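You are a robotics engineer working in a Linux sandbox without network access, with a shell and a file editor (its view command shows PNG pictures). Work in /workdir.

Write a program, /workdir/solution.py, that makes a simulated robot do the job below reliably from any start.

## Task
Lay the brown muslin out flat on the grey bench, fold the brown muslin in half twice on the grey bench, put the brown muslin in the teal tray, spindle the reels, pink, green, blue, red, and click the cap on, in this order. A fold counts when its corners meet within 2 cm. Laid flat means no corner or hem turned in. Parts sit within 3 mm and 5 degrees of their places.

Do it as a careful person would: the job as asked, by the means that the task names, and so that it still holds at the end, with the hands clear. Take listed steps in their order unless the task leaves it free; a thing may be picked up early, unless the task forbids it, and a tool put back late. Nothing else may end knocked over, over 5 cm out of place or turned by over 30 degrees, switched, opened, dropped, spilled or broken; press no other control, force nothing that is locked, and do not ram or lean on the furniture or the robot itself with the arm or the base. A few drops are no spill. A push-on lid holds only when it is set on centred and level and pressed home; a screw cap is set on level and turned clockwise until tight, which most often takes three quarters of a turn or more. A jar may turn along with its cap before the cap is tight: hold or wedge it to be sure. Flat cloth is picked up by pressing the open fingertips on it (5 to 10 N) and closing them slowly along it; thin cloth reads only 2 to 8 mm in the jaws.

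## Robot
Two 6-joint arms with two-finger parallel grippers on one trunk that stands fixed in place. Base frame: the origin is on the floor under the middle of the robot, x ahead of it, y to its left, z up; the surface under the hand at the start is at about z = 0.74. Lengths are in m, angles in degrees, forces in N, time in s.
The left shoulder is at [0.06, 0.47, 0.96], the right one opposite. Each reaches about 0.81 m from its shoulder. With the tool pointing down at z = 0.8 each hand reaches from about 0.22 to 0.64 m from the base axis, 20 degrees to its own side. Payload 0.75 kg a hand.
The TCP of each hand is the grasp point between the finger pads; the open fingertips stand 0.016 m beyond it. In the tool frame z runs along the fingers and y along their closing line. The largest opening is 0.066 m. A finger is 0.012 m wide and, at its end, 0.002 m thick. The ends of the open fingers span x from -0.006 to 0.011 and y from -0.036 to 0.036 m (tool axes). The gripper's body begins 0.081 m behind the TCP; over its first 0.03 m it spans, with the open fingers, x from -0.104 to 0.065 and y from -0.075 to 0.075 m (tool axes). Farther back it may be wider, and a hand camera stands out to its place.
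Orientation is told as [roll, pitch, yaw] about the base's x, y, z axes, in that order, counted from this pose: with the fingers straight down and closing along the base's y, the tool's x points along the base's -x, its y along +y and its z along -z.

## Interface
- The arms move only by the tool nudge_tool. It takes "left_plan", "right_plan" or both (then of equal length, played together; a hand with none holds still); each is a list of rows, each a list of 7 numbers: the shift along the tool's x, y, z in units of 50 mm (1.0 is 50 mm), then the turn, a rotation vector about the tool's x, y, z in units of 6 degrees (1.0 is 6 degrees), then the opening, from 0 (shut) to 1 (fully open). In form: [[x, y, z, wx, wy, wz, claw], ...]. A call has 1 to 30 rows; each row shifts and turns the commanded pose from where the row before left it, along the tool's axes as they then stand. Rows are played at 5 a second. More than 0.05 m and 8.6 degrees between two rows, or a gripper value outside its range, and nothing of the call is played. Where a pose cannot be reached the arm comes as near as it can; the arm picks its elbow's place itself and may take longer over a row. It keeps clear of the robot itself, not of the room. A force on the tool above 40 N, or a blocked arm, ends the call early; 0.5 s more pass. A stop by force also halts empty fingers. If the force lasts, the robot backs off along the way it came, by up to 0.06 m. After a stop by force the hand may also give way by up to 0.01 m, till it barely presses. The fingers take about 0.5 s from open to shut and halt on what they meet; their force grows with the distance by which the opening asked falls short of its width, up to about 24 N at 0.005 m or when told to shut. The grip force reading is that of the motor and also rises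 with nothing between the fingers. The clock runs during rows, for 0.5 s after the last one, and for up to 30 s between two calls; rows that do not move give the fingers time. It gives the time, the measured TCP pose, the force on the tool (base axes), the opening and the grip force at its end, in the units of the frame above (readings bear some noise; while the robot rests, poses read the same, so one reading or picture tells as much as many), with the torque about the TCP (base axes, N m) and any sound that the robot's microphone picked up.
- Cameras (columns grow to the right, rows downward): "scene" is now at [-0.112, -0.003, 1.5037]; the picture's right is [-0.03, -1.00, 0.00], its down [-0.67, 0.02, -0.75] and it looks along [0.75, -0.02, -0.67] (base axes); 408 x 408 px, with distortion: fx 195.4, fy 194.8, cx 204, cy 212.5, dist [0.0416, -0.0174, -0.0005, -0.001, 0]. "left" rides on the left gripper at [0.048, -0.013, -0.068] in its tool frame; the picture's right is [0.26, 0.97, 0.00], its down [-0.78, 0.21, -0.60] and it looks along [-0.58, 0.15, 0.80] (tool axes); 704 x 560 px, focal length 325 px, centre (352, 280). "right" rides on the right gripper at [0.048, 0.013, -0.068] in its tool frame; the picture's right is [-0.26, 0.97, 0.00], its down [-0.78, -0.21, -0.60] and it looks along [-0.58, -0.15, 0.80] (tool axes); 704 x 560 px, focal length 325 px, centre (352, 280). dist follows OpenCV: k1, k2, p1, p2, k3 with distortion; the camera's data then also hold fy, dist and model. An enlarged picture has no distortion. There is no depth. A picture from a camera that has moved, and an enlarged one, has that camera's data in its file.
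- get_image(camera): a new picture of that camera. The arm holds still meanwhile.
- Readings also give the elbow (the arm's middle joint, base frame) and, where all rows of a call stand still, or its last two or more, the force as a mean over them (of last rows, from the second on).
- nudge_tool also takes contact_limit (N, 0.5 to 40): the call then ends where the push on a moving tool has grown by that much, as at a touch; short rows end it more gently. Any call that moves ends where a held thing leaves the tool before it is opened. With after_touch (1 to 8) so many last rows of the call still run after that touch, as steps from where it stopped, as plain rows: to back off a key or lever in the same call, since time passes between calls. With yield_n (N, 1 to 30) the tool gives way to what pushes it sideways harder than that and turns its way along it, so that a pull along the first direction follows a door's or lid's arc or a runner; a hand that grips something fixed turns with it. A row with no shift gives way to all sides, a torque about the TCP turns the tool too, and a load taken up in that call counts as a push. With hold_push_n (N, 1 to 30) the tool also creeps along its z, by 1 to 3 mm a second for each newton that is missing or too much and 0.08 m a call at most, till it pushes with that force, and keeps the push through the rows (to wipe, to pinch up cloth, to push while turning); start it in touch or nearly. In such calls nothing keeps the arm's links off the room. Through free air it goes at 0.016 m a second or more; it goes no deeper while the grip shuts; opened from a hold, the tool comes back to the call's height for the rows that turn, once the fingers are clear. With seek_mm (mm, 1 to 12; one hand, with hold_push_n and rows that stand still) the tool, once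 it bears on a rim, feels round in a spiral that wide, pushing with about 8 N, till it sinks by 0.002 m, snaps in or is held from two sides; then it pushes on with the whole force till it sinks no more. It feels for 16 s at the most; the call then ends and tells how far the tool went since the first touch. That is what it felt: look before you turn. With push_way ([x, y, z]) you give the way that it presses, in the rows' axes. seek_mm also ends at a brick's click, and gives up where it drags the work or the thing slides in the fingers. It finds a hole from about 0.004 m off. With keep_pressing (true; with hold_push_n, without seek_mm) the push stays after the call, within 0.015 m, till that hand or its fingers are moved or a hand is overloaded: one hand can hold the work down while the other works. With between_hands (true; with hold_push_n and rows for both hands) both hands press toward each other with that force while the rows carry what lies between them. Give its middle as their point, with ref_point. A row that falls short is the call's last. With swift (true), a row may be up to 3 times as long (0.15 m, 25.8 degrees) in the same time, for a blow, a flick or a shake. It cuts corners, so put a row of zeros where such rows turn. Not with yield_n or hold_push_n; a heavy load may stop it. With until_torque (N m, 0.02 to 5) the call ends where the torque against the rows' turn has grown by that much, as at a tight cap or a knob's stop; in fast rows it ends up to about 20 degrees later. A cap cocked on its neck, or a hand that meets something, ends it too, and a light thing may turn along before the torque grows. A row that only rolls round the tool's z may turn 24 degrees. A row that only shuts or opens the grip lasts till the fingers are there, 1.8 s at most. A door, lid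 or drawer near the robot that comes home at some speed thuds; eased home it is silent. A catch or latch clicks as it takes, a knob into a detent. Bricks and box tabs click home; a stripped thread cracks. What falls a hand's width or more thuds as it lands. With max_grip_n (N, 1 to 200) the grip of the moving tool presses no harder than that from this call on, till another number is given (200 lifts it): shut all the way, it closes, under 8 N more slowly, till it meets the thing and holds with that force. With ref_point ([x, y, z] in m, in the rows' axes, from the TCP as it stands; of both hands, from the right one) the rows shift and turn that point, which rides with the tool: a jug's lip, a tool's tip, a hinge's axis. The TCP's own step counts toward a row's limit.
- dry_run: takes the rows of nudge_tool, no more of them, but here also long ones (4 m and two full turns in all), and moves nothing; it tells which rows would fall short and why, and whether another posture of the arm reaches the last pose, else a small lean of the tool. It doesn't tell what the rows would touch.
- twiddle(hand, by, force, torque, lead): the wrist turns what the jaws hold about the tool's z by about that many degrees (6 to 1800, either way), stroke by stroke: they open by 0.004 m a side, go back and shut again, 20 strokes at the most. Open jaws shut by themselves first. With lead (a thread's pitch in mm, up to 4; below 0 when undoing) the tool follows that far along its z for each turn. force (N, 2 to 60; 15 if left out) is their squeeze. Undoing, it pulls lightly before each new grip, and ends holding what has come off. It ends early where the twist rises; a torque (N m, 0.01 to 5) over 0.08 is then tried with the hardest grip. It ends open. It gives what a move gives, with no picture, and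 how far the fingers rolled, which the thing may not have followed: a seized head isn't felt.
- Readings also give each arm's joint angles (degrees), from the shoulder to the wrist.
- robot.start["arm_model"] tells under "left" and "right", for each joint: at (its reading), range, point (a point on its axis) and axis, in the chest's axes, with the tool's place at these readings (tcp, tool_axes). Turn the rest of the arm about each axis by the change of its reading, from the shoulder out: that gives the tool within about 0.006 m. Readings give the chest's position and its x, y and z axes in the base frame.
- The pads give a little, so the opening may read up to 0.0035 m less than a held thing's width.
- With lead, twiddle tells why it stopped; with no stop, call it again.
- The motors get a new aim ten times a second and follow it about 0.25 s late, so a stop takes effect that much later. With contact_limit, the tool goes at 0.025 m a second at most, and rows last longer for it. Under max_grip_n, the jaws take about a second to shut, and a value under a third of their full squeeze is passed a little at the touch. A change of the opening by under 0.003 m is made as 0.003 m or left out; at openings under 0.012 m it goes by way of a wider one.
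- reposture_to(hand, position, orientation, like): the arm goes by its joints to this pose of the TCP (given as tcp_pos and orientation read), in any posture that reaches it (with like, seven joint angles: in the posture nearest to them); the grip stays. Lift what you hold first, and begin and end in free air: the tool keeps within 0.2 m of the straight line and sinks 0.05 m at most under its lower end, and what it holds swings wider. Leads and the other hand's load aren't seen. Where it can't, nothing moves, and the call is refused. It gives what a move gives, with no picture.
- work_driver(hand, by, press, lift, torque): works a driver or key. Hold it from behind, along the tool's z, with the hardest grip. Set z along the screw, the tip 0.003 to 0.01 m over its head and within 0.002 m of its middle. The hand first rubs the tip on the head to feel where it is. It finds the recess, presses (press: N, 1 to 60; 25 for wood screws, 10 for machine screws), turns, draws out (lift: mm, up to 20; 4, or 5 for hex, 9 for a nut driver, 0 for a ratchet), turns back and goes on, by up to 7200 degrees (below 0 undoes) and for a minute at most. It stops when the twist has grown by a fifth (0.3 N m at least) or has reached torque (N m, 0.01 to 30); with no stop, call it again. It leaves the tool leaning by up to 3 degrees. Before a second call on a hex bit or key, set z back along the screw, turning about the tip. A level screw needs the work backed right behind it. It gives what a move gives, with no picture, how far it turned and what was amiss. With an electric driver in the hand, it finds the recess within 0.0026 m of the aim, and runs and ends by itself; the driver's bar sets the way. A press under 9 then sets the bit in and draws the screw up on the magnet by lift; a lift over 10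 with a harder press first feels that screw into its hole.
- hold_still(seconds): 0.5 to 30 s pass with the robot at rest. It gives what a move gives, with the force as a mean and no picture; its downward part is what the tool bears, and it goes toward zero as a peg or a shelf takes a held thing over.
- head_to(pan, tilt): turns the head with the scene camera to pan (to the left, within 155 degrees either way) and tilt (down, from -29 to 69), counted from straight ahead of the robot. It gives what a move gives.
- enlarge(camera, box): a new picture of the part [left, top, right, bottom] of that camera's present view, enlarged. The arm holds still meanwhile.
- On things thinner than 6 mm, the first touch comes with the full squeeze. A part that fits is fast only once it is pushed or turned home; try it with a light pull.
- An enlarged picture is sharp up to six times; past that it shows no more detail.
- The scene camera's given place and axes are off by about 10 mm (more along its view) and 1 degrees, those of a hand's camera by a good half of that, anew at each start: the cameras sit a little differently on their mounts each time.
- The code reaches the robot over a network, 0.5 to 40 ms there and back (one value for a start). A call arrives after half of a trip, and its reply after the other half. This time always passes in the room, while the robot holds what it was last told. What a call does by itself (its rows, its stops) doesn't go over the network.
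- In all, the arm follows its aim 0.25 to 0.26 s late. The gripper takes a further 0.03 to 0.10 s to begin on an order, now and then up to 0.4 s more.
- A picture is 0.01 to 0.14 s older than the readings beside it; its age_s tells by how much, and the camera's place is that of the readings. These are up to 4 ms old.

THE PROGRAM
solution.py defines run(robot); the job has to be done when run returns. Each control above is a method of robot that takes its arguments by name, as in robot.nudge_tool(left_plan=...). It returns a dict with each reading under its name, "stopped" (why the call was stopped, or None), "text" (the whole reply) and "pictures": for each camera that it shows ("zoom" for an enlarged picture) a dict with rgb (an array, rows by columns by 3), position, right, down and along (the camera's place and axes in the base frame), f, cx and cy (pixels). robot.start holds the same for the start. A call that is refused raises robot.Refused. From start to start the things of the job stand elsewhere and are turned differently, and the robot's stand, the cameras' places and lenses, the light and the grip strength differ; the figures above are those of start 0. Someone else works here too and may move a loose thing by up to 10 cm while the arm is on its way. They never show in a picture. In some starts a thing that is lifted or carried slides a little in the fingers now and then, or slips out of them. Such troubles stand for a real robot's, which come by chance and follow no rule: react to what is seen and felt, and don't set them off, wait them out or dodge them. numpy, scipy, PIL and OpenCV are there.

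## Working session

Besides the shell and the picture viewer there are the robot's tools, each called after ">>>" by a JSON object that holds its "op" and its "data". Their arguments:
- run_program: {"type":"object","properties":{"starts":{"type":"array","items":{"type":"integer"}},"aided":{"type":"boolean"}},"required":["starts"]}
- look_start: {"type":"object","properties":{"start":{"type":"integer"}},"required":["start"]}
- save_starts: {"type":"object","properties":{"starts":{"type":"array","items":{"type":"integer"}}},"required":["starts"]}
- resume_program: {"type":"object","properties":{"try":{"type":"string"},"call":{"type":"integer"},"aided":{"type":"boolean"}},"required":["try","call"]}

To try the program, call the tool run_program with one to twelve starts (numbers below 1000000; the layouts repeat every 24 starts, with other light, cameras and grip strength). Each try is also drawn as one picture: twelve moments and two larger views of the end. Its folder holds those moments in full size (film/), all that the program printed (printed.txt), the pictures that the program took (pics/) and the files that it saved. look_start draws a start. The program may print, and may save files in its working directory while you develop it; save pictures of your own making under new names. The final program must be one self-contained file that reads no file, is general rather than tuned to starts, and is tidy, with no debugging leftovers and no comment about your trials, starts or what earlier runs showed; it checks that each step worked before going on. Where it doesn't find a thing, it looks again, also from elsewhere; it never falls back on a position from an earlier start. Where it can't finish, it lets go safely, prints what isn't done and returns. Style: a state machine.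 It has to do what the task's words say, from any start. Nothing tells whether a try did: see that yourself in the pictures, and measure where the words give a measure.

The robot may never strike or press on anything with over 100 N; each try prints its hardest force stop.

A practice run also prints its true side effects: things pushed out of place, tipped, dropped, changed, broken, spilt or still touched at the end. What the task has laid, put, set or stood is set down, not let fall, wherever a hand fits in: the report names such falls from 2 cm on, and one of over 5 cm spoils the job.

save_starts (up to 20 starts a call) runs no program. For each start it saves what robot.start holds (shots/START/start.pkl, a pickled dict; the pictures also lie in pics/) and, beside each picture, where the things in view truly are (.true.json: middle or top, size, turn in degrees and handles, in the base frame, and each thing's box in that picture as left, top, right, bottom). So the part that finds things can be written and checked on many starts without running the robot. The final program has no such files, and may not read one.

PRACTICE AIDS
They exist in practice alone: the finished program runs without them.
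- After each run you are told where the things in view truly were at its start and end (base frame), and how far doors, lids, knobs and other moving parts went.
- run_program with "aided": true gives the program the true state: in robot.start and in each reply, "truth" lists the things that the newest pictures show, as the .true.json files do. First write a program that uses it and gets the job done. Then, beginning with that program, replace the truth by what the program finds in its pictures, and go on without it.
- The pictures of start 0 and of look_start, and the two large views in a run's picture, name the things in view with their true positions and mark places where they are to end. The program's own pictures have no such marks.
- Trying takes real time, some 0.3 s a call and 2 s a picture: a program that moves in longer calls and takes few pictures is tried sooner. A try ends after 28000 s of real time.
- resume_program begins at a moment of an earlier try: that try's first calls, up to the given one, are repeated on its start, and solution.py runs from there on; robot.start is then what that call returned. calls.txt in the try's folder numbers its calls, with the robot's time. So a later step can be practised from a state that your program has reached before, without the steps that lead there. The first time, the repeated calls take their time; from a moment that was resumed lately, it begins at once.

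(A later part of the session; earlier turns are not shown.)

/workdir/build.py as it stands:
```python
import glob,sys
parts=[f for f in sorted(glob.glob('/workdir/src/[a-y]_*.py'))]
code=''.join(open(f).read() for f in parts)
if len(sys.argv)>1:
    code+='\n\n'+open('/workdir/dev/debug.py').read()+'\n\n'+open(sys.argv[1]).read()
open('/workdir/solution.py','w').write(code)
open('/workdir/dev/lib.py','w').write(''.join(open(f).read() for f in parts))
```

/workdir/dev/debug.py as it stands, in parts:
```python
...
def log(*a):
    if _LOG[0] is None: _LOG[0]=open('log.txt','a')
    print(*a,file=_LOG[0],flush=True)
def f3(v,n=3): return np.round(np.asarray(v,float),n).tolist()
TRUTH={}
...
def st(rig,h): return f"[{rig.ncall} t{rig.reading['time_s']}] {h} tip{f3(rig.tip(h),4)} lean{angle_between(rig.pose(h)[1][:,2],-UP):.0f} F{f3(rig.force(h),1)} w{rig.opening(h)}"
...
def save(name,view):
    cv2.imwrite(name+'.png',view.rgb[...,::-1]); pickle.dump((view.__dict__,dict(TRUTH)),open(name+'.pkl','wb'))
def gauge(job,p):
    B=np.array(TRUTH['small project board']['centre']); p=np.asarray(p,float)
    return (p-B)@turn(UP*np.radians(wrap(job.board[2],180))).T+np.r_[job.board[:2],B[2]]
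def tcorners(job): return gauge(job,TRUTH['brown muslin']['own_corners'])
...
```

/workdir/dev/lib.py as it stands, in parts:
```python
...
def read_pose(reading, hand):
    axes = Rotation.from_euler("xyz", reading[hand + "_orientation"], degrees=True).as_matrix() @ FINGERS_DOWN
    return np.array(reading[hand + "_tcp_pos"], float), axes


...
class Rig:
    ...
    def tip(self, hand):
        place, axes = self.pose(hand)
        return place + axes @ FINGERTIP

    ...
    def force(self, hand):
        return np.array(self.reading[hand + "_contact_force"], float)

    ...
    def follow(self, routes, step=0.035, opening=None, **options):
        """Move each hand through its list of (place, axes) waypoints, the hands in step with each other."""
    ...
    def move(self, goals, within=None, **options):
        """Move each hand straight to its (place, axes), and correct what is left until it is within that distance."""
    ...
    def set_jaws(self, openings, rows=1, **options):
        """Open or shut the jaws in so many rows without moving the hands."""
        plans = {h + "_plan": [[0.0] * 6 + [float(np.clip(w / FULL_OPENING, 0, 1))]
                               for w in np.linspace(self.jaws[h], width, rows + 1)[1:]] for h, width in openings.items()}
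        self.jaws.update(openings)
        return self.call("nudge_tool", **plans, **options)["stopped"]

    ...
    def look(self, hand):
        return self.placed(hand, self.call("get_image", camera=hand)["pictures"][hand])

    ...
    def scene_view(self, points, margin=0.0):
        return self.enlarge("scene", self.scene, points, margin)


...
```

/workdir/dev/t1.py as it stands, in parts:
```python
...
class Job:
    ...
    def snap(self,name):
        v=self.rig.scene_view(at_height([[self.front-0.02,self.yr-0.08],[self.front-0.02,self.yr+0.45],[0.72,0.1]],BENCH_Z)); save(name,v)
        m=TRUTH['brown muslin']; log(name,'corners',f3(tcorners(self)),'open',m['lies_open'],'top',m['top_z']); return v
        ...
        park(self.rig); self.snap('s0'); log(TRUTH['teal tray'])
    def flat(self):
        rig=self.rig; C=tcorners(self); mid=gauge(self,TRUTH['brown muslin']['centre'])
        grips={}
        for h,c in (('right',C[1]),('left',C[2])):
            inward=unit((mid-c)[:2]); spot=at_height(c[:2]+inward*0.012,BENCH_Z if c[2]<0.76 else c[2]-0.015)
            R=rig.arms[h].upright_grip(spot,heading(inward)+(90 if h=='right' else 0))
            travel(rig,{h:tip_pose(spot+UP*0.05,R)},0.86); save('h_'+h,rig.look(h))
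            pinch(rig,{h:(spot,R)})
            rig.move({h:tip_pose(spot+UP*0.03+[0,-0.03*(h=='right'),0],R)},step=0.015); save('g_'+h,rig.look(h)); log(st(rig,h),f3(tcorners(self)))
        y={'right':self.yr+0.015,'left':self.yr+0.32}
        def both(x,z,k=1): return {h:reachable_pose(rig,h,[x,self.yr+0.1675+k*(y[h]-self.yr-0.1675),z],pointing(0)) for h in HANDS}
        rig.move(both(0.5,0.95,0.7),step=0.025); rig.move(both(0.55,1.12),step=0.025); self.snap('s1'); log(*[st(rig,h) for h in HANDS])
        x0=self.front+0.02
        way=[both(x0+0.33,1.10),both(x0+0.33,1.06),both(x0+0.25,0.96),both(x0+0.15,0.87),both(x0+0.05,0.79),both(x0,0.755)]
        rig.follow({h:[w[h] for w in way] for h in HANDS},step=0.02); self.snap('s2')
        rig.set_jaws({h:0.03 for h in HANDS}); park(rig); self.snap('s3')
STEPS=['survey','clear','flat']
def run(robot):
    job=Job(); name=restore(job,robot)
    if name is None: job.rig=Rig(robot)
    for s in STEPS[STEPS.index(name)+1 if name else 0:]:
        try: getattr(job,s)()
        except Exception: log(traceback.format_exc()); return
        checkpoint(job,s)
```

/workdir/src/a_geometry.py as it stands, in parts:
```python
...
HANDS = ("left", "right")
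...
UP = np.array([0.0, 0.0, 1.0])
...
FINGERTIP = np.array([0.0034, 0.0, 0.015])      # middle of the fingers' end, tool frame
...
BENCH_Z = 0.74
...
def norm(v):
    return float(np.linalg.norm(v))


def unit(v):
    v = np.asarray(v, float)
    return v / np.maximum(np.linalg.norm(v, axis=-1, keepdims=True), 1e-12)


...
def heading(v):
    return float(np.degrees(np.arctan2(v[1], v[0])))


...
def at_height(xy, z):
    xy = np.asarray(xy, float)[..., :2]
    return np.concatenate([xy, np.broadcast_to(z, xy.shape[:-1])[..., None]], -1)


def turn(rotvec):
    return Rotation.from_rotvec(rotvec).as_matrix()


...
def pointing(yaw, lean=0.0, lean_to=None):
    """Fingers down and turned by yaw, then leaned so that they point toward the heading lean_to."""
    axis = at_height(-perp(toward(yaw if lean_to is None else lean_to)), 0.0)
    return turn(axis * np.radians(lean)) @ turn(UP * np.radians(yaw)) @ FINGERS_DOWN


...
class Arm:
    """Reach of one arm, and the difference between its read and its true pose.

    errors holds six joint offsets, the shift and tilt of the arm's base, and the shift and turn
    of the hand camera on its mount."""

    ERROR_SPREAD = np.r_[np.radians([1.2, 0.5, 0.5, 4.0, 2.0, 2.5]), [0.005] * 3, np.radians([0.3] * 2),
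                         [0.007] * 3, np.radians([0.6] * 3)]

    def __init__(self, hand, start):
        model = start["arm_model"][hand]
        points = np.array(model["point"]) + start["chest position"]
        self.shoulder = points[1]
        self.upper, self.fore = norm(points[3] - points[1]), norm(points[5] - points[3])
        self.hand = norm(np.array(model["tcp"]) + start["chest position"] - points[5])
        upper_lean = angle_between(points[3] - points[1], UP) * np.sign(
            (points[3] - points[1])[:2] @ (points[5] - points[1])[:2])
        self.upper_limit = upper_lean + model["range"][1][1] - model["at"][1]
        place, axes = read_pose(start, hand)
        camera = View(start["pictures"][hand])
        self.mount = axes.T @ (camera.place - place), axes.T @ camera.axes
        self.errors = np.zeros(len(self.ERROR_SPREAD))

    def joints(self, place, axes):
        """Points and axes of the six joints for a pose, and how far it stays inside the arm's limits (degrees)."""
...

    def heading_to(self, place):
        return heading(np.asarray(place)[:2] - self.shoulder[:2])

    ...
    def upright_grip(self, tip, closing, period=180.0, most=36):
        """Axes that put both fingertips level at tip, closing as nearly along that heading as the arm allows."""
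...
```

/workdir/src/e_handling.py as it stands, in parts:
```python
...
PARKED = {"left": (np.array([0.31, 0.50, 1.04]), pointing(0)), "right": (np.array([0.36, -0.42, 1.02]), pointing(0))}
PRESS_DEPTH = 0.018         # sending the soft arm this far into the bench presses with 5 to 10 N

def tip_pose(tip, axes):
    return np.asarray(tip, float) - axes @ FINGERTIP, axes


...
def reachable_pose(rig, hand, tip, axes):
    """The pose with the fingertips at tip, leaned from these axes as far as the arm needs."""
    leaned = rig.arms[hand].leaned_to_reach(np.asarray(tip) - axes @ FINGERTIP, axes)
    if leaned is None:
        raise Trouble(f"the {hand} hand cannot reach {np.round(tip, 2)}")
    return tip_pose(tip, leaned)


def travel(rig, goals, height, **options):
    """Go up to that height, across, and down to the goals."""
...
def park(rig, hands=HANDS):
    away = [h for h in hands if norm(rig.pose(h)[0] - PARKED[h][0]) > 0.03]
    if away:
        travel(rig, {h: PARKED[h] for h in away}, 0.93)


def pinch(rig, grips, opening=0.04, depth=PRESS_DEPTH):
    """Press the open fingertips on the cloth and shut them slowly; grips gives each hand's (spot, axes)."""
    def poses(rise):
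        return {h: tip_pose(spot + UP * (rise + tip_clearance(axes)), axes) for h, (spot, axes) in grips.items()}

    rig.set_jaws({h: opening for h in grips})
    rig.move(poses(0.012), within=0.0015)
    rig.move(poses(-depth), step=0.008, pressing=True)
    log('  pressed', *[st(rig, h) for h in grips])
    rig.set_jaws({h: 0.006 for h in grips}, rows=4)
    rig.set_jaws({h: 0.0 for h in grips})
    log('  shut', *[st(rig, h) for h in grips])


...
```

>>> {"op": "run_program", "data": {"starts": [4,9], "aided": true}}

```text
start 4: the program ran to its end; ended at 133 s after 89 calls; force stops 0; side effects: ck tray was pushed out of place; picture: runs/011_start4/film.png
truly, at the start (base frame, m): brown muslin middle [0.516, -0.039, 0.762], its own corners [[0.48, -0.024, 0.741], [0.483, -0.151, 0.745], [0.507, 0.025, 0.781], [0.584, 0.088, 0.741]], 19% lying open; grey bench top [0.68, 0.035, 0.74], turned -90.0 degrees; tray top [0.472, 0.279, 0.745], turned -68.0 degrees; pink lace reel middle [0.507, -0.347, 0.76], turned 81.0 degrees; green lace reel middle [0.311, -0.229, 0.758], turned -123.0 degrees; blue lace reel middle [0.453, -0.206, 0.76], turned -100.0 degrees; red lace reel middle [0.422, -0.308, 0.76], turned -35.0 degrees; wooden end cap middle [0.588, -0.315, 0.757], turned -99.0 degrees; small project board middle [0.47, -0.27, 0.744], turned -90.0 degrees; reel spindle middle [0.56, -0.245, 0.805], turned -90.0 degrees; teal tray middle [0.472, 0.279, 0.755], turned -68.0 degrees
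truly, at the end (base frame, m): brown muslin middle [0.389, 0.218, 0.754], its own corners [[0.456, 0.256, 0.76], [0.574, 0.175, 0.741], [0.298, 0.22, 0.755], [0.409, 0.284, 0.753]], 32% lying open; grey bench top [0.68, 0.035, 0.74], turned -90.0 degrees; tray top [0.412, 0.518, 0.745], turned -90.0 degrees; pink lace reel middle [0.507, -0.347, 0.76], turned 81.0 degrees; green lace reel middle [0.311, -0.229, 0.758], turned -123.0 degrees; blue lace reel middle [0.453, -0.206, 0.76], turned -100.0 degrees; red lace reel middle [0.422, -0.308, 0.76], turned -35.0 degrees; teal tray middle [0.412, 0.518, 0.755], turned -90.0 degrees; small project board middle [0.47, -0.27, 0.744], turned -90.0 degrees; reel spindle middle [0.56, -0.245, 0.805], turned -90.0 degrees; yellow t-shirt middle [0.643, 0.549, 0.772], its own corners (two of the hem, then the upper outer ends) [[0.564, 0.545, 0.741], [0.636, 0.553, 0.741], [0.692, 0.451, 0.741], [0.588, 0.626, 0.741]], the middle of its top edge [0.727, 0.527, 0.745], 20% lying open

start 9: the program ran to its end; ended at 91 s after 55 calls; force stops 0; side effects: ck tray was pushed out of place; picture: runs/011_start9/film.png
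truly, at the start (base frame, m): brown muslin middle [0.5, 0.081, 0.765], its own corners [[0.458, 0.077, 0.741], [0.532, -0.008, 0.751], [0.49, 0.119, 0.781], [0.506, 0.221, 0.746]], 18% lying open; grey bench top [0.63, 0.085, 0.74], turned -90.0 degrees; tray top [0.446, 0.307, 0.745], turned -97.0 degrees; pink lace reel middle [0.39, -0.307, 0.76], turned -142.0 degrees; green lace reel middle [0.288, -0.169, 0.76], turned 26.0 degrees; blue lace reel middle [0.41, -0.12, 0.759], turned 139.0 degrees; red lace reel middle [0.294, -0.285, 0.76], turned -67.0 degrees; wooden end cap middle [0.352, -0.226, 0.757], turned 175.0 degrees; small project board middle [0.42, -0.22, 0.744], turned -90.0 degrees; reel spindle middle [0.51, -0.195, 0.805], turned -90.0 degrees; teal tray middle [0.446, 0.307, 0.755], turned -97.0 degrees
truly, at the end (base frame, m): brown muslin middle [0.46, 0.286, 0.754], its own corners [[0.432, 0.179, 0.741], [0.456, 0.098, 0.765], [0.475, 0.406, 0.76], [0.44, 0.492, 0.746]], 30% lying open; grey bench top [0.63, 0.085, 0.74], turned -90.0 degrees; tray top [0.363, 0.572, 0.745], turned -89.0 degrees; pink lace reel middle [0.39, -0.307, 0.76], turned -142.0 degrees; green lace reel middle [0.288, -0.169, 0.76], turned 26.0 degrees; blue lace reel middle [0.41, -0.12, 0.759], turned 139.0 degrees; red lace reel middle [0.294, -0.285, 0.76], turned -67.0 degrees; wooden end cap middle [0.352, -0.226, 0.757], turned 175.0 degrees; teal tray middle [0.363, 0.572, 0.755], turned -89.0 degrees; small project board middle [0.42, -0.22, 0.744], turned -90.0 degrees; reel spindle middle [0.51, -0.195, 0.805], turned -90.0 degrees; yellow t-shirt middle [0.593, 0.599, 0.772], its own corners (two of the hem, then the upper outer ends) [[0.514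, 0.595, 0.741], [0.586, 0.603, 0.741], [0.642, 0.501, 0.741], [0.538, 0.676, 0.741]], the middle of its top edge [0.677, 0.577, 0.745], 20% lying open
```

```bash
cd /workdir; cut -c1-330 runs/011_*/log.txt; ./m 4 330 runs/011_start{4,9}/{s0,h_right,g_right,h_left,g_left,s1,s2,s3}.png
```

```text
{'left': 0.9232283464566929, 'right': 0.9325044404973357, 'scene': 0.7755102040816326} [ 0.47428338 -0.27528964 -0.54380506] [ 0.47998519  0.27408389 21.079797  ] [ 0.28655615 -0.67523833 -0.42455673]
== checkpoint 45 survey 65.9
  tray gripped [49 t76.7] left tip[0.4352, 0.3864, 0.7515] lean0 F[-0.9, 1.0, 4.1] w0.0047
  tray slid [51 t81.7] left tip[0.4212, 0.6361, 0.7521] lean0 F[-2.5, -4.4, 2.7] w0.0047
s0 corners [[0.487, -0.029, 0.741], [0.488, -0.156, 0.745], [0.514, 0.019, 0.781], [0.592, 0.082, 0.741]] open 0.19 top 0.806
{'name': 'teal tray', 'centre': [0.412, 0.518, 0.755], 'size': [0.25, 0.25, 0.03], 'yaw': -90.0, 'tilt': 0, 'foot_top_z': [0.74, 0.77]}
== checkpoint 55 clear 86.5
  pressed [64 t96.5] right tip[0.4995, -0.1387, 0.7428] lean2 F[-4.3, -3.7, 8.8] w0.0403
  shut [66 t99.4] right tip[0.5011, -0.135, 0.7422] lean2 F[-0.8, -0.4, 6.6] w0.0
[68 t100.9] right tip[0.4955, -0.1698, 0.7693] lean1 F[4.9, 3.0, -2.0] w0.0 [[0.487, -0.029, 0.741], [0.504, -0.165, 0.742], [0.511, 0.018, 0.777], [0.593, 0.083, 0.741]]
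  pressed [77 t111.7] left tip[0.5181, 0.0057, 0.758] lean25 F[-3.1, 4.5, 2.3] w0.0396
  shut [79 t114.5] left tip[0.5182, 0.0048, 0.758] lean25 F[-2.2, 2.8, 1.3] w0.0018
[81 t116.1] left tip[0.5124, 0.0109, 0.7821] lean23 F[3.1, -3.1, -2.1] w0.0018 [[0.484, -0.032, 0.741], [0.497, -0.164, 0.742], [0.504, 0.011, 0.771], [0.594, 0.094, 0.741]]
s1 corners [[0.566, 0.256, 0.938], [0.521, 0.157, 0.802], [0.544, 0.216, 1.107], [0.551, 0.275, 0.992]] open 0.1 top 1.124
[84 t121.8] left tip[0.5517, 0.2167, 1.1191] lean24 F[0.5, -0.7, -2.7] w0.0018 [84 t121.8] right tip[0.5511, -0.0859, 1.1013] lean37 F[2.0, 1.3, 0.0] w0.0
s2 corners [[0.464, 0.253, 0.764], [0.583, 0.169, 0.741], [0.308, 0.212, 0.756], [0.418, 0.279, 0.753]] open 0.32 top 0.8
s3 corners [[0.465, 0.251, 0.76], [0.583, 0.169, 0.741], [0.307, 0.216, 0.755], [0.419, 0.279, 0.753]] open 0.32 top 0.801
== checkpoint 89 flat 133.1
{'left': 0.8817829457364341, 'right': 0.9147727272727273, 'scene': 0.7790697674418605} [ 0.42019443 -0.22244861 -0.25829101] [ 0.44832809  0.30451605 -7.7503514 ] [ 0.23101548 -0.62423291 -0.20072706]
== checkpoint 45 survey 68.3
  tray gripped [49 t79.0] left tip[0.4632, 0.4245, 0.7515] lean0 F[-0.8, 0.0, 2.8] w0.0046
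  tray slid [51 t85.3] left tip[0.3642, 0.6926, 0.7518] lean1 F[-2.5, -6.4, 4.9] w0.0048
s0 corners [[0.434, 0.176, 0.741], [0.458, 0.095, 0.765], [0.478, 0.403, 0.76], [0.443, 0.489, 0.746]] open 0.3 top 0.785
{'name': 'teal tray', 'centre': [0.363, 0.572, 0.755], 'size': [0.25, 0.25, 0.03], 'yaw': -89.0, 'tilt': 0, 'foot_top_z': [0.74, 0.77]}
== checkpoint 55 clear 91.2
Traceback (most recent call last):
  File "solution.py", line 974, in run
    try: getattr(job,s)()
         ~~~~~~~~~~~~~~^^
  File "solution.py", line 959, in flat
    travel(rig,{h:tip_pose(spot+UP*0.05,R)},0.86); save('h_'+h,rig.look(h))
                  ~~~~~~~~^^^^^^^^^^^^^^^^
  File "solution.py", line 800, in tip_pose
    return np.asarray(tip, float) - axes @ FINGERTIP, axes
                                    ~~~~~^~~~~~~~~~~
ValueError: matmul: Input operand 0 does not have enough dimensions (has 0, gufunc core with signature (n?,k),(k,m?)->(n?,m?) requires 1)
Traceback (most recent call last):
  File "/workdir/dev/mont.py", line 5, in <module>
    ims=[Image.open(f).convert('RGB') for f in fs]
         ~~~~~~~~~~^^^
FileNotFoundError: [Errno 2] No such file or directory: 'runs/011_start9/h_right.png'
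```

```bash
cd /workdir; ./m 4 380 runs/011_start4/{s0,h_right,g_right,h_left,g_left,s1,s3}.png runs/011_start9/s0.png
```

```text
(no output)
```

View /workdir/view/a.png

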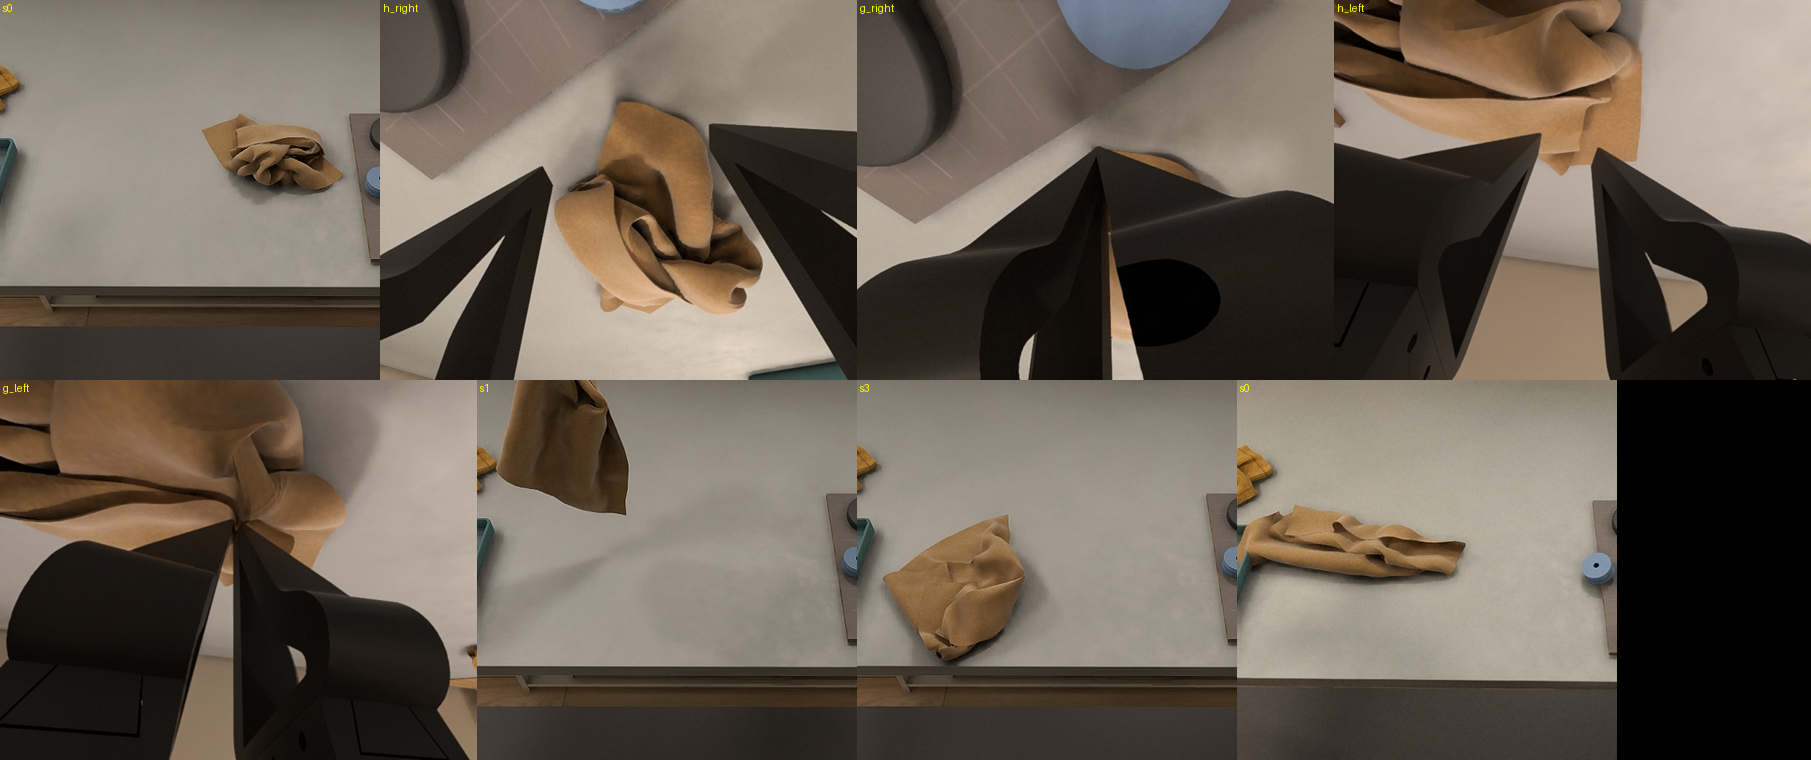

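```bash
cd /workdir; python - <<'E'
s=open('src/a_geometry.py').read()
s=s.replace('''    def heading_to(self''','''    def pressing_pose(self, place, axes, force):
        """Where to send the soft arm so that it stays at this pose and bears on what it touches with that force."""
        points, ways, _ = self.joints(place, axes)
        levers = np.cross(ways, place + axes @ FINGERTIP - points)
        give = levers @ force / self.JOINT_STIFFNESS
        return place + give @ np.cross(ways, place - points), turn(give @ ways) @ axes

    def heading_to(self''')
s=s.replace('''    def __init__(self, hand, start):''','''    JOINT_STIFFNESS = np.array([43.0, 200.0, 170.0, 10.0, 37.0, 10.0])      # N m per radian

    def __init__(self, hand, start):''',1).replace("np.radians([0.6] * 3)]\n\n    JOINT","np.radians([0.6] * 3)]\n    JOINT")
open('src/a_geometry.py','w').write(s)
s=open('src/e_handling.py').read()
s=s.replace("PRESS_DEPTH = 0.018         # sending the soft arm this far into the bench presses with 5 to 10 N","PINCH_PRESS = 8.0")
s=s.replace("depth=PRESS_DEPTH","press=PINCH_PRESS")
s=s.replace("    rig.move(poses(-depth), step=0.008, pressing=True)\n","""    rig.follow({h: [pose, rig.arms[h].pressing_pose(*pose, -press * UP)] for h, pose in poses(0.0).items()},
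               step=0.008, pressing=True)
    log('  aim', *[f3(g[0],4) for g in grips.values()])
""")
open('src/e_handling.py','w').write(s)
s=open('dev/t1.py').read()
a=s.index('    def flat(self)'); b=s.index('def run(')
s=s[:a]+'''    def grab(self,h,spot,closing,name,opening=0.035,press=8,lift=0.03):
        rig=self.rig; R=rig.arms[h].upright_grip(spot,closing)
        travel(rig,{h:tip_pose(spot+UP*0.04,R)},0.8,opening={h:opening}); save('h_'+name,rig.look(h))
        pinch(rig,{h:(spot,R)},opening,press)
        rig.move({h:tip_pose(spot+UP*lift,R)},step=0.015); save('g_'+name,rig.look(h)); log(name,st(rig,h),f3(tcorners(self)))
        return R
    def both(self,x,z,yr,yl,R=None): return {h:reachable_pose(self.rig,h,[x,y,z],pointing(0) if R is None else R[h]) for h,y in (('right',yr),('left',yl))}
    def diag(self):
        rig=self.rig; C=tcorners(self); mid=gauge(self,TRUTH['brown muslin']['centre']); R={}
        for h,c in (('right',C[1]),('left',C[3])):
            inward=unit((mid-c)[:2]); spot=at_height(c[:2]+inward*0.03,BENCH_Z+0.002)
            R[h]=self.grab(h,spot,heading(inward)+90,h)
        yr=self.yr
        rig.move(self.both(0.45,0.95,yr,yr+0.25),step=0.025); rig.move(self.both(0.35,1.02,yr,yr+0.36),step=0.025)
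        for d in (0.38,0.40,0.42,0.44):
            rig.move(self.both(0.33,1.02,yr,yr+d),step=0.02,pressing=True); log(d,f3(norm(rig.tip('left')-rig.tip('right'))),f3(rig.force('left'),1),f3(rig.force('right'),1),f3(tcorners(self)))
        save('air',rig.scene_view(np.array([[0.33,yr-0.05,1.05],[0.33,yr+0.47,1.05],[0.33,0.1,0.74]])))
        way=[self.both(x,z,yr,yr+0.41) for x,z in ((0.33,0.98),(0.42,0.90),(0.52,0.80),(0.58,0.76))]
        rig.follow({h:[w[h] for w in way] for h in HANDS},step=0.02); self.snap('s2')
        rig.set_jaws({h:0.03 for h in HANDS}); park(rig); self.snap('s3')
STEPS=['survey','clear','diag']
'''+s[b:]
open('dev/t1.py','w').write(s)
E
python build.py dev/t1.py
```

```text
(no output)
```

>>> {"op": "resume_program", "data": {"try": "011_start4", "call": 55, "aided": true}}

```text
start 4: the program ran to its end; ended at 141 s after 38 calls; force stops 0; side effects: ck tray was pushed out of place; picture: runs/012_start4/film.png
truly, at the start (base frame, m): brown muslin middle [0.516, -0.039, 0.762], its own corners [[0.48, -0.024, 0.741], [0.483, -0.151, 0.745], [0.507, 0.025, 0.781], [0.584, 0.088, 0.741]], 19% lying open; grey bench top [0.68, 0.035, 0.74], turned -90.0 degrees; tray top [0.472, 0.279, 0.745], turned -68.0 degrees; pink lace reel middle [0.507, -0.347, 0.76], turned 81.0 degrees; green lace reel middle [0.311, -0.229, 0.758], turned -123.0 degrees; blue lace reel middle [0.453, -0.206, 0.76], turned -100.0 degrees; red lace reel middle [0.422, -0.308, 0.76], turned -35.0 degrees; wooden end cap middle [0.588, -0.315, 0.757], turned -99.0 degrees; small project board middle [0.47, -0.27, 0.744], turned -90.0 degrees; reel spindle middle [0.56, -0.245, 0.805], turned -90.0 degrees; teal tray middle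 [0.472, 0.279, 0.755], turned -68.0 degrees
truly, at the end (base frame, m): brown muslin middle [0.516, -0.037, 0.759], its own corners [[0.48, -0.024, 0.741], [0.475, -0.155, 0.743], [0.51, 0.029, 0.775], [0.602, 0.089, 0.741]], 21% lying open; grey bench top [0.68, 0.035, 0.74], turned -90.0 degrees; tray top [0.412, 0.518, 0.745], turned -90.0 degrees; pink lace reel middle [0.507, -0.347, 0.76], turned 81.0 degrees; green lace reel middle [0.311, -0.229, 0.758], turned -123.0 degrees; blue lace reel middle [0.453, -0.206, 0.76], turned -100.0 degrees; red lace reel middle [0.422, -0.308, 0.76], turned -35.0 degrees; teal tray middle [0.412, 0.518, 0.755], turned -90.0 degrees; small project board middle [0.47, -0.27, 0.744], turned -90.0 degrees; reel spindle middle [0.56, -0.245, 0.805], turned -90.0 degrees; yellow t-shirt middle [0.643, 0.549, 0.772], its own corners (two of the hem, then the upper outer ends) [[0.564, 0.545, 0.741], [0.636, 0.553, 0.741], [0.692, 0.451, 0.741], [0.588, 0.626, 0.741]], the middle of its top edge [0.727, 0.527, 0.745], 20% lying open
```

```bash
cd /workdir; ls runs | tail -1; cut -c1-250 runs/012_*/log.txt; ./m 4 330 runs/012*/{h_right,g_right,h_left,g_left,air,s2,s3}.png
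```

```text
012_start4
restore /workdir/runs/011_start4/ck_0055_clear.pkl 0.0003
  aim [0.4972, -0.1277, 0.742]
  pressed [64 t95.7] right tip[0.4964, -0.1265, 0.7434] lean0 F[-4.1, -2.2, 0.6] w0.0349
  shut [66 t99.4] right tip[0.4968, -0.1258, 0.7426] lean0 F[-1.0, -0.6, 2.8] w0.0
right [68 t100.9] right tip[0.4967, -0.1256, 0.7696] lean0 F[1.5, 0.2, -2.1] w0.0 [[0.487, -0.029, 0.741], [0.481, -0.16, 0.743], [0.512, 0.02, 0.777], [0.593, 0.083, 0.741]]
  aim [0.5773, 0.0553, 0.742]
  pressed [77 t111.1] left tip[0.5793, 0.0615, 0.7475] lean28 F[-4.7, 1.6, 5.6] w0.0346
  shut [79 t119.5] left tip[0.5794, 0.0606, 0.7472] lean28 F[0.9, -1.6, 5.3] w0.0
left [81 t121.0] left tip[0.5779, 0.0558, 0.7754] lean30 F[6.9, -5.1, -2.2] w0.0 [[0.487, -0.029, 0.741], [0.48, -0.16, 0.743], [0.517, 0.023, 0.775], [0.61, 0.082, 0.741]]
0.38 0.381 [3.3, -1.7, 1.1] [3.5, 4.3, 1.7] [[0.487, -0.029, 0.741], [0.48, -0.16, 0.743], [0.517, 0.023, 0.775], [0.61, 0.082, 0.741]]
0.4 0.401 [3.8, -1.1, 0.6] [1.8, 3.5, 0.6] [[0.487, -0.029, 0.741], [0.48, -0.16, 0.743], [0.517, 0.023, 0.775], [0.61, 0.082, 0.741]]
0.42 0.422 [3.5, -2.0, 0.1] [2.1, 2.5, 0.4] [[0.487, -0.029, 0.741], [0.48, -0.16, 0.743], [0.517, 0.023, 0.775], [0.61, 0.082, 0.741]]
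0.44 0.441 [3.6, -2.1, 0.9] [1.9, 2.5, 0.3] [[0.487, -0.029, 0.741], [0.48, -0.16, 0.743], [0.517, 0.023, 0.775], [0.61, 0.082, 0.741]]
s2 corners [[0.487, -0.029, 0.741], [0.48, -0.16, 0.743], [0.517, 0.023, 0.775], [0.61, 0.082, 0.741]] open 0.21 top 0.802
s3 corners [[0.487, -0.029, 0.741], [0.48, -0.16, 0.743], [0.517, 0.023, 0.775], [0.61, 0.082, 0.741]] open 0.21 top 0.802
== checkpoint 93 diag 140.9
```

View /workdir/view/a.png

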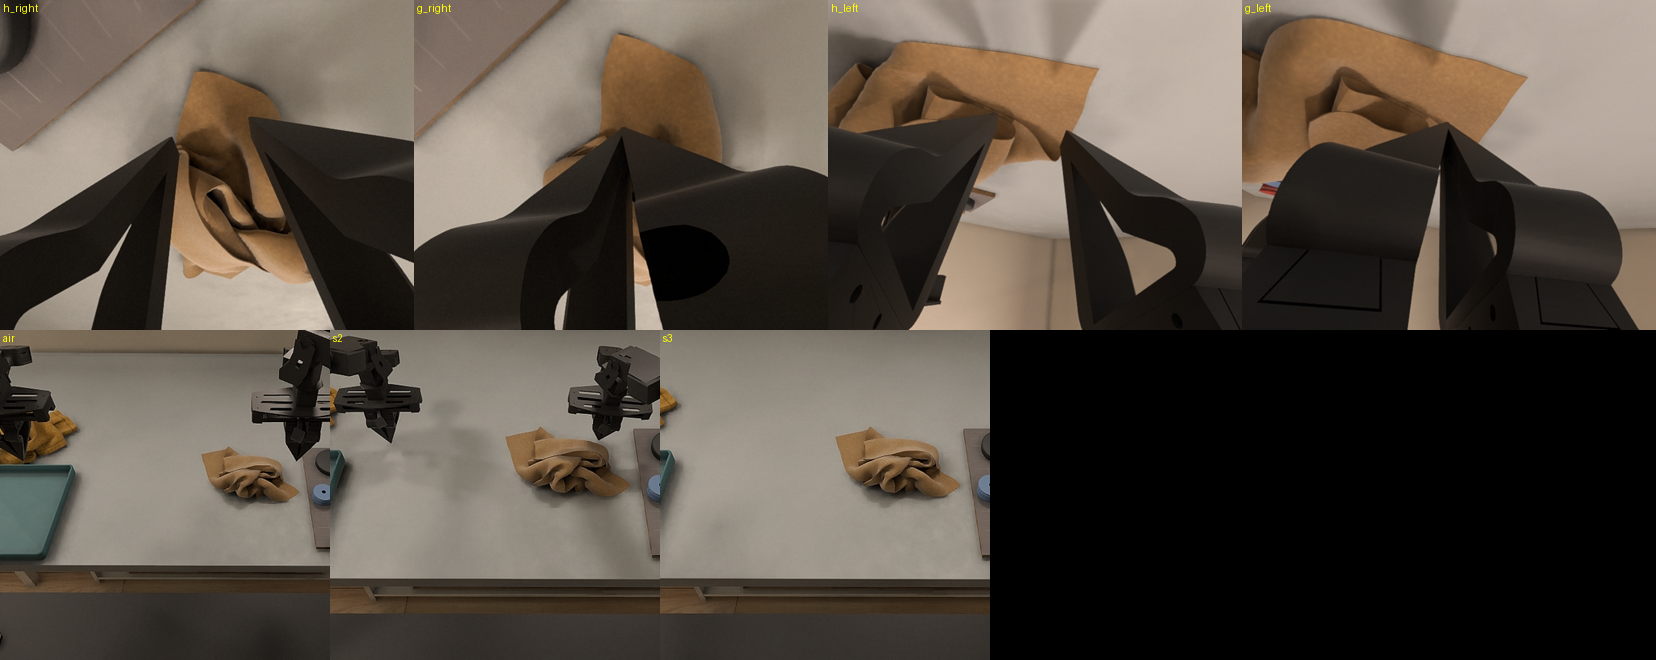

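```bash
cd /workdir; ls runs/005_start0 runs/004_start0; grep -n -i -B3 -A22 "pinch\|hold_push" runs/005_start0/solution.py | sed -n '1,90p' | cut -c1-220; head -30 runs/005_start0/printed.txt | cut -c1-260
```

```text
runs/004_start0:
calls.txt
film
film.png
pics
printed.txt
solution.py

runs/005_start0:
calls.txt
film
film.png
pics
printed.txt
solution.py
18-    b.look('left'); b.zoom_at('scene',sc,p,34)
19-    b.move('left',p+[0,0,-0.01],R,0.5,step=0.004,contact_limit=5); print(b.st('left')); print(b.last['text'][:300])
20-    b.look('left'); b.zoom_at('scene',sc,p,34)
21:    b.jaw('left',0,6,hold_push_n=6); print(b.st('left'))
22-    b.look('left'); b.zoom_at('scene',sc,p,34)
23-    t=time.time()
24-    b.move('left',p+[0,0,0.1],R); print(b.st('left'),time.time()-t)
25-    b.look('left');
26-    b.move('left',[0.45,0.05,1.25],down(-45,80)); print(b.st('left'),time.time()-t)
27-    b.call('hold_still',seconds=1)
28-    b.look('scene'); print(b.truth['brown muslin'])
29-    b.zoom_at('scene',sc,[0.45,0.05,1.0],100)
30-    b.look('left')
right p[0.3608, -0.3606, 1.0506] o[-0.1, 0.2, 89.9] F[-2.2, -0.4, -0.9] w0.0659 g0.0 q[20.0, -7.0, 0.0, 100.0, -0.0, 87.0, -70.0] t5.7 stop=None
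right p[0.3606, -0.3603, 1.0506] o[-0.2, 0.0, 0.6] F[-0.4, 0.1, 0.9] w0.0659 g0.1 q[20.0, -7.0, 0.0, 100.0, -0.0, 87.0, 20.0] t9.0 stop=None
{'name': 'brown muslin', 'centre': [0.532, -0.039, 0.761], 'corners': [[0.465, -0.104, 0.747], [0.537, -0.135, 0.744], [0.596, 0.055, 0.744], [0.536, 0.086, 0.741]], 'top_z': 0.809, 'own_corners': [[0.489, -0.046, 0.741], [0.537, -0.135, 0.744], [0.537, 0.036,
left p[0.5304, 0.0701, 0.84] o[-0.3, -25.1, -40.2] F[-2.8, 3.0, 1.0] w0.0331 g0.1 q[40.0, 45.0, 0.0, 67.0, 0.0, 44.0, -0.0] t12.1 stop=None
left p[0.5308, 0.0713, 0.7734] o[0.0, -25.1, -40.3] F[0.3, -0.4, 1.3] w0.0331 g0.0 q[40.0, 51.0, 0.0, 68.0, 0.0, 36.0, -0.0] t14.1 stop=None
left p[0.5289, 0.0728, 0.7578] o[0.0, -24.4, -40.3] F[-1.3, 0.7, 2.2] w0.0328 g0.1 q[40.0, 53.0, 0.0, 68.0, 0.0, 35.0, -0.0] t16.0 stop=stopped in row 6 (left hand): the force on the tool changed by as much as was asked; the commanded pose now lies on the row'
time_s: 16.0
left_tcp_pos: [0.5289, 0.0728, 0.7578]
left_orientation: [0.0, -24.4, -40.3]
left_contact_force: [-1.3, 0.7, 2.2]
left_torque: [0.02, -0.11, -0.03]
left_opening: 0.0328
left_grip_force: 0.1
left_joint angles: [40.3, 52.8, 0.0, 68.2, 0.1, 34.6, -0.2]
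left_elbow: [0.27, 0.2918, 1.0939]
ri
left p[0.5365, 0.0726, 0.7576] o[0.0, -24.6, -39.9] F[-9.1, 7.6, 8.4] w0.0012 g24.6 q[40.0, 54.0, 0.0, 66.0, 0.0, 36.0, -0.0] t28.4 stop=None
left p[0.5259, 0.0702, 0.8152] o[-0.2, -23.4, -40.4] F[3.3, -3.7, -3.1] w0.0008 g23.9 q[41.0, 47.0, 0.0, 67.0, 0.0, 43.0, 0.0] t29.8 stop=None 3.9317359924316406
left p[0.4459, 0.0511, 1.2495] o[3.5, -79.6, -48.4] F[0.8, 0.0, -2.4] w0.0008 g24.5 q[49.0, 3.0, 0.0, 82.0, -13.0, 16.0, 12.0] t33.2 stop=None 16.00055432319641
{'name': 'brown muslin', 'centre': [0.46, 0.034, 0.991], 'corners': [[0.37, 0.03, 0.816], [0.468, -0.023, 0.823], [0.551, 0.017, 0.897], [0.459, 0.108, 0.883]], 'top_z': 1.248, 'own_corners': [[0.507, 0.012, 0.91], [0.409, -0.001, 0.767], [0.462, 0.103, 0.922]
```

```bash
cd /workdir; python - <<'E'
s=open('dev/t1.py').read()
a=s.index('    def diag(self)'); b=s.index('def run(')
s=s[:a]+'''    def flat(self): pass
    def tests(self):
        rig=self.rig; h='left'; self.snap('s0'); C=tcorners(self); mid=gauge(self,TRUTH['brown muslin']['centre'])
        c=C[1]; inward=unit((mid-c)[:2]+[0.0,0.02])
        for k,(w,press,mode) in enumerate([(0.05,12,'pos'),(0.05,7,'hold'),(0.033,7,'hold'),(0.033,14,'pos')]):
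            spot=at_height(tcorners(self)[1][:2]+inward*0.05,BENCH_Z+0.002); R=rig.arms[h].upright_grip(spot,heading(inward)+90)
            travel(rig,{h:tip_pose(spot+UP*0.03,R)},0.78,opening={h:w})
            rig.move({h:tip_pose(spot+UP*0.012,R)},within=0.0015)
            pose=tip_pose(spot,R); opts={}
            if mode=='pos': rig.follow({h:[pose,rig.arms[h].pressing_pose(*pose,-press*UP)]},step=0.008,pressing=True)
            else:
                rig.move({h:pose},step=0.008); opts=dict(hold_push_n=press,push_way=[float(x) for x in -R[2]])
                rig.set_jaws({h:w},rows=5,**opts)
            log(k,mode,st(rig,h)); save(f'p{k}_0',rig.look(h))
            for j,ww in enumerate((w*0.66,w*0.33,0)):
                rig.set_jaws({h:ww},rows=2,**opts); log('   ',st(rig,h),rig.reading[h+'_grip_force']); save(f'p{k}_{j+1}',rig.look(h))
            if mode=='hold': rig.aim[h]=read_pose(rig.reading,h)
            rig.move({h:tip_pose(spot+UP*0.05,R)},step=0.015); save(f'p{k}_4',rig.look(h)); log('  up',st(rig,h),f3(tcorners(self)[1]))
            rig.move({h:tip_pose(spot+UP*0.006+at_height(-inward*0.01,0),R)},step=0.015); rig.set_jaws({h:0.04}); rig.move({h:tip_pose(spot+UP*0.05,R)}); save(f'p{k}_5',rig.look(h))
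STEPS=['survey','clear','flat','tests']
'''+s[b:]
open('dev/t1.py','w').write(s)
E
python build.py dev/t1.py
```

```text
(no output)
```

>>> {"op": "resume_program", "data": {"try": "011_start4", "call": 89, "aided": true}}

```text
start 4: the program ran to its end; ended at 213 s after 82 calls; force stops 0; side effects: ck tray was pushed out of place; picture: runs/013_start4/film.png
truly, at the start (base frame, m): brown muslin middle [0.516, -0.039, 0.762], its own corners [[0.48, -0.024, 0.741], [0.483, -0.151, 0.745], [0.507, 0.025, 0.781], [0.584, 0.088, 0.741]], 19% lying open; grey bench top [0.68, 0.035, 0.74], turned -90.0 degrees; tray top [0.472, 0.279, 0.745], turned -68.0 degrees; pink lace reel middle [0.507, -0.347, 0.76], turned 81.0 degrees; green lace reel middle [0.311, -0.229, 0.758], turned -123.0 degrees; blue lace reel middle [0.453, -0.206, 0.76], turned -100.0 degrees; red lace reel middle [0.422, -0.308, 0.76], turned -35.0 degrees; wooden end cap middle [0.588, -0.315, 0.757], turned -99.0 degrees; small project board middle [0.47, -0.27, 0.744], turned -90.0 degrees; reel spindle middle [0.56, -0.245, 0.805], turned -90.0 degrees; teal tray middle [0.472, 0.279, 0.755], turned -68.0 degrees
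truly, at the end (base frame, m): brown muslin middle [0.438, 0.192, 0.752], its own corners [[0.506, 0.213, 0.747], [0.614, 0.111, 0.741], [0.347, 0.212, 0.753], [0.466, 0.256, 0.759]], 31% lying open; grey bench top [0.68, 0.035, 0.74], turned -90.0 degrees; tray top [0.412, 0.518, 0.745], turned -90.0 degrees; pink lace reel middle [0.507, -0.347, 0.76], turned 81.0 degrees; green lace reel middle [0.311, -0.229, 0.758], turned -123.0 degrees; blue lace reel middle [0.453, -0.206, 0.76], turned -100.0 degrees; red lace reel middle [0.422, -0.308, 0.76], turned -35.0 degrees; small project board middle [0.47, -0.27, 0.744], turned -90.0 degrees; reel spindle middle [0.56, -0.245, 0.805], turned -90.0 degrees; teal tray middle [0.412, 0.518, 0.755], turned -90.0 degrees; yellow t-shirt middle [0.643, 0.549, 0.772], its own corners (two of the hem, then the upper outer ends) [[0.564, 0.545, 0.741], [0.636, 0.553, 0.741], [0.692, 0.451, 0.741], [0.588, 0.626, 0.741]], the middle of its top edge [0.727, 0.527, 0.745], 20% lying open
```

```bash
cd /workdir; cut -c1-200 runs/013_*/log.txt; ./m 6 250 runs/013*/p?_?.png
```

```text
restore /workdir/runs/011_start4/ck_0089_flat.pkl 0.0004
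s0 corners [[0.465, 0.251, 0.76], [0.583, 0.169, 0.741], [0.307, 0.216, 0.755], [0.419, 0.279, 0.753]] open 0.32 top 0.801
0 pos [97 t141.9] left tip[0.5358, 0.1843, 0.7449] lean0 F[-3.0, 1.4, 17.9] w0.0497
    [99 t143.6] left tip[0.5371, 0.1866, 0.745] lean0 F[-4.0, 2.6, 18.2] w0.0317 1.7
    [101 t145.5] left tip[0.5371, 0.1864, 0.745] lean0 F[-0.2, 1.3, 18.7] w0.0166 0.0
    [103 t151.4] left tip[0.5376, 0.1868, 0.7449] lean0 F[-1.1, 0.8, 20.3] w0.009 4.1
  up [106 t153.2] left tip[0.5312, 0.1884, 0.778] lean2 F[1.3, -1.4, -2.9] w0.0022 [0.564, 0.166, 0.776]
1 hold [117 t162.9] left tip[0.5539, 0.1733, 0.745] lean1 F[-2.7, 0.0, 10.4] w0.0504
    [119 t165.0] left tip[0.556, 0.1764, 0.7447] lean1 F[-0.3, 1.4, 8.4] w0.0313 0.9
    [121 t166.4] left tip[0.5564, 0.1774, 0.7447] lean1 F[-0.3, 0.8, 7.6] w0.0148 0.3
    [123 t172.1] left tip[0.5566, 0.1775, 0.7448] lean1 F[4.9, -1.6, 10.7] w0.0022 9.6
  up [126 t173.7] left tip[0.5408, 0.1794, 0.7649] lean3 F[0.8, -0.6, -2.9] w0.0022 [0.575, 0.157, 0.765]
2 hold [138 t183.5] left tip[0.5581, 0.1468, 0.7451] lean4 F[-3.6, 1.5, 11.2] w0.0331
    [140 t185.0] left tip[0.5586, 0.1477, 0.7451] lean4 F[-4.4, 2.9, 7.3] w0.022 0.5
    [142 t186.7] left tip[0.5586, 0.146, 0.745] lean4 F[2.6, -1.5, 8.0] w0.0133 0.1
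    [144 t188.0] left tip[0.5585, 0.1448, 0.7452] lean5 F[6.6, -3.4, 9.8] w0.0022 23.3
  up [147 t189.6] left tip[0.5433, 0.1548, 0.7656] lean1 F[0.8, -0.5, -2.2] w0.0022 [0.576, 0.13, 0.747]
3 pos [158 t199.3] left tip[0.5637, 0.1314, 0.7451] lean6 F[-5.6, 3.1, 22.4] w0.0331
    [160 t200.6] left tip[0.5656, 0.1342, 0.745] lean6 F[1.6, 0.2, 29.1] w0.023 2.0
    [162 t202.1] left tip[0.5679, 0.1379, 0.7449] lean6 F[-1.6, 1.9, 27.4] w0.0086 4.1
    [164 t207.9] left tip[0.5683, 0.1389, 0.7449] lean6 F[1.6, 0.9, 28.3] w0.0036 5.6
  up [167 t209.8] left tip[0.5578, 0.1386, 0.7719] lean4 F[1.6, -0.1, -2.6] w0.0022 [0.603, 0.124, 0.769]
== checkpoint 171 tests 212.6
```

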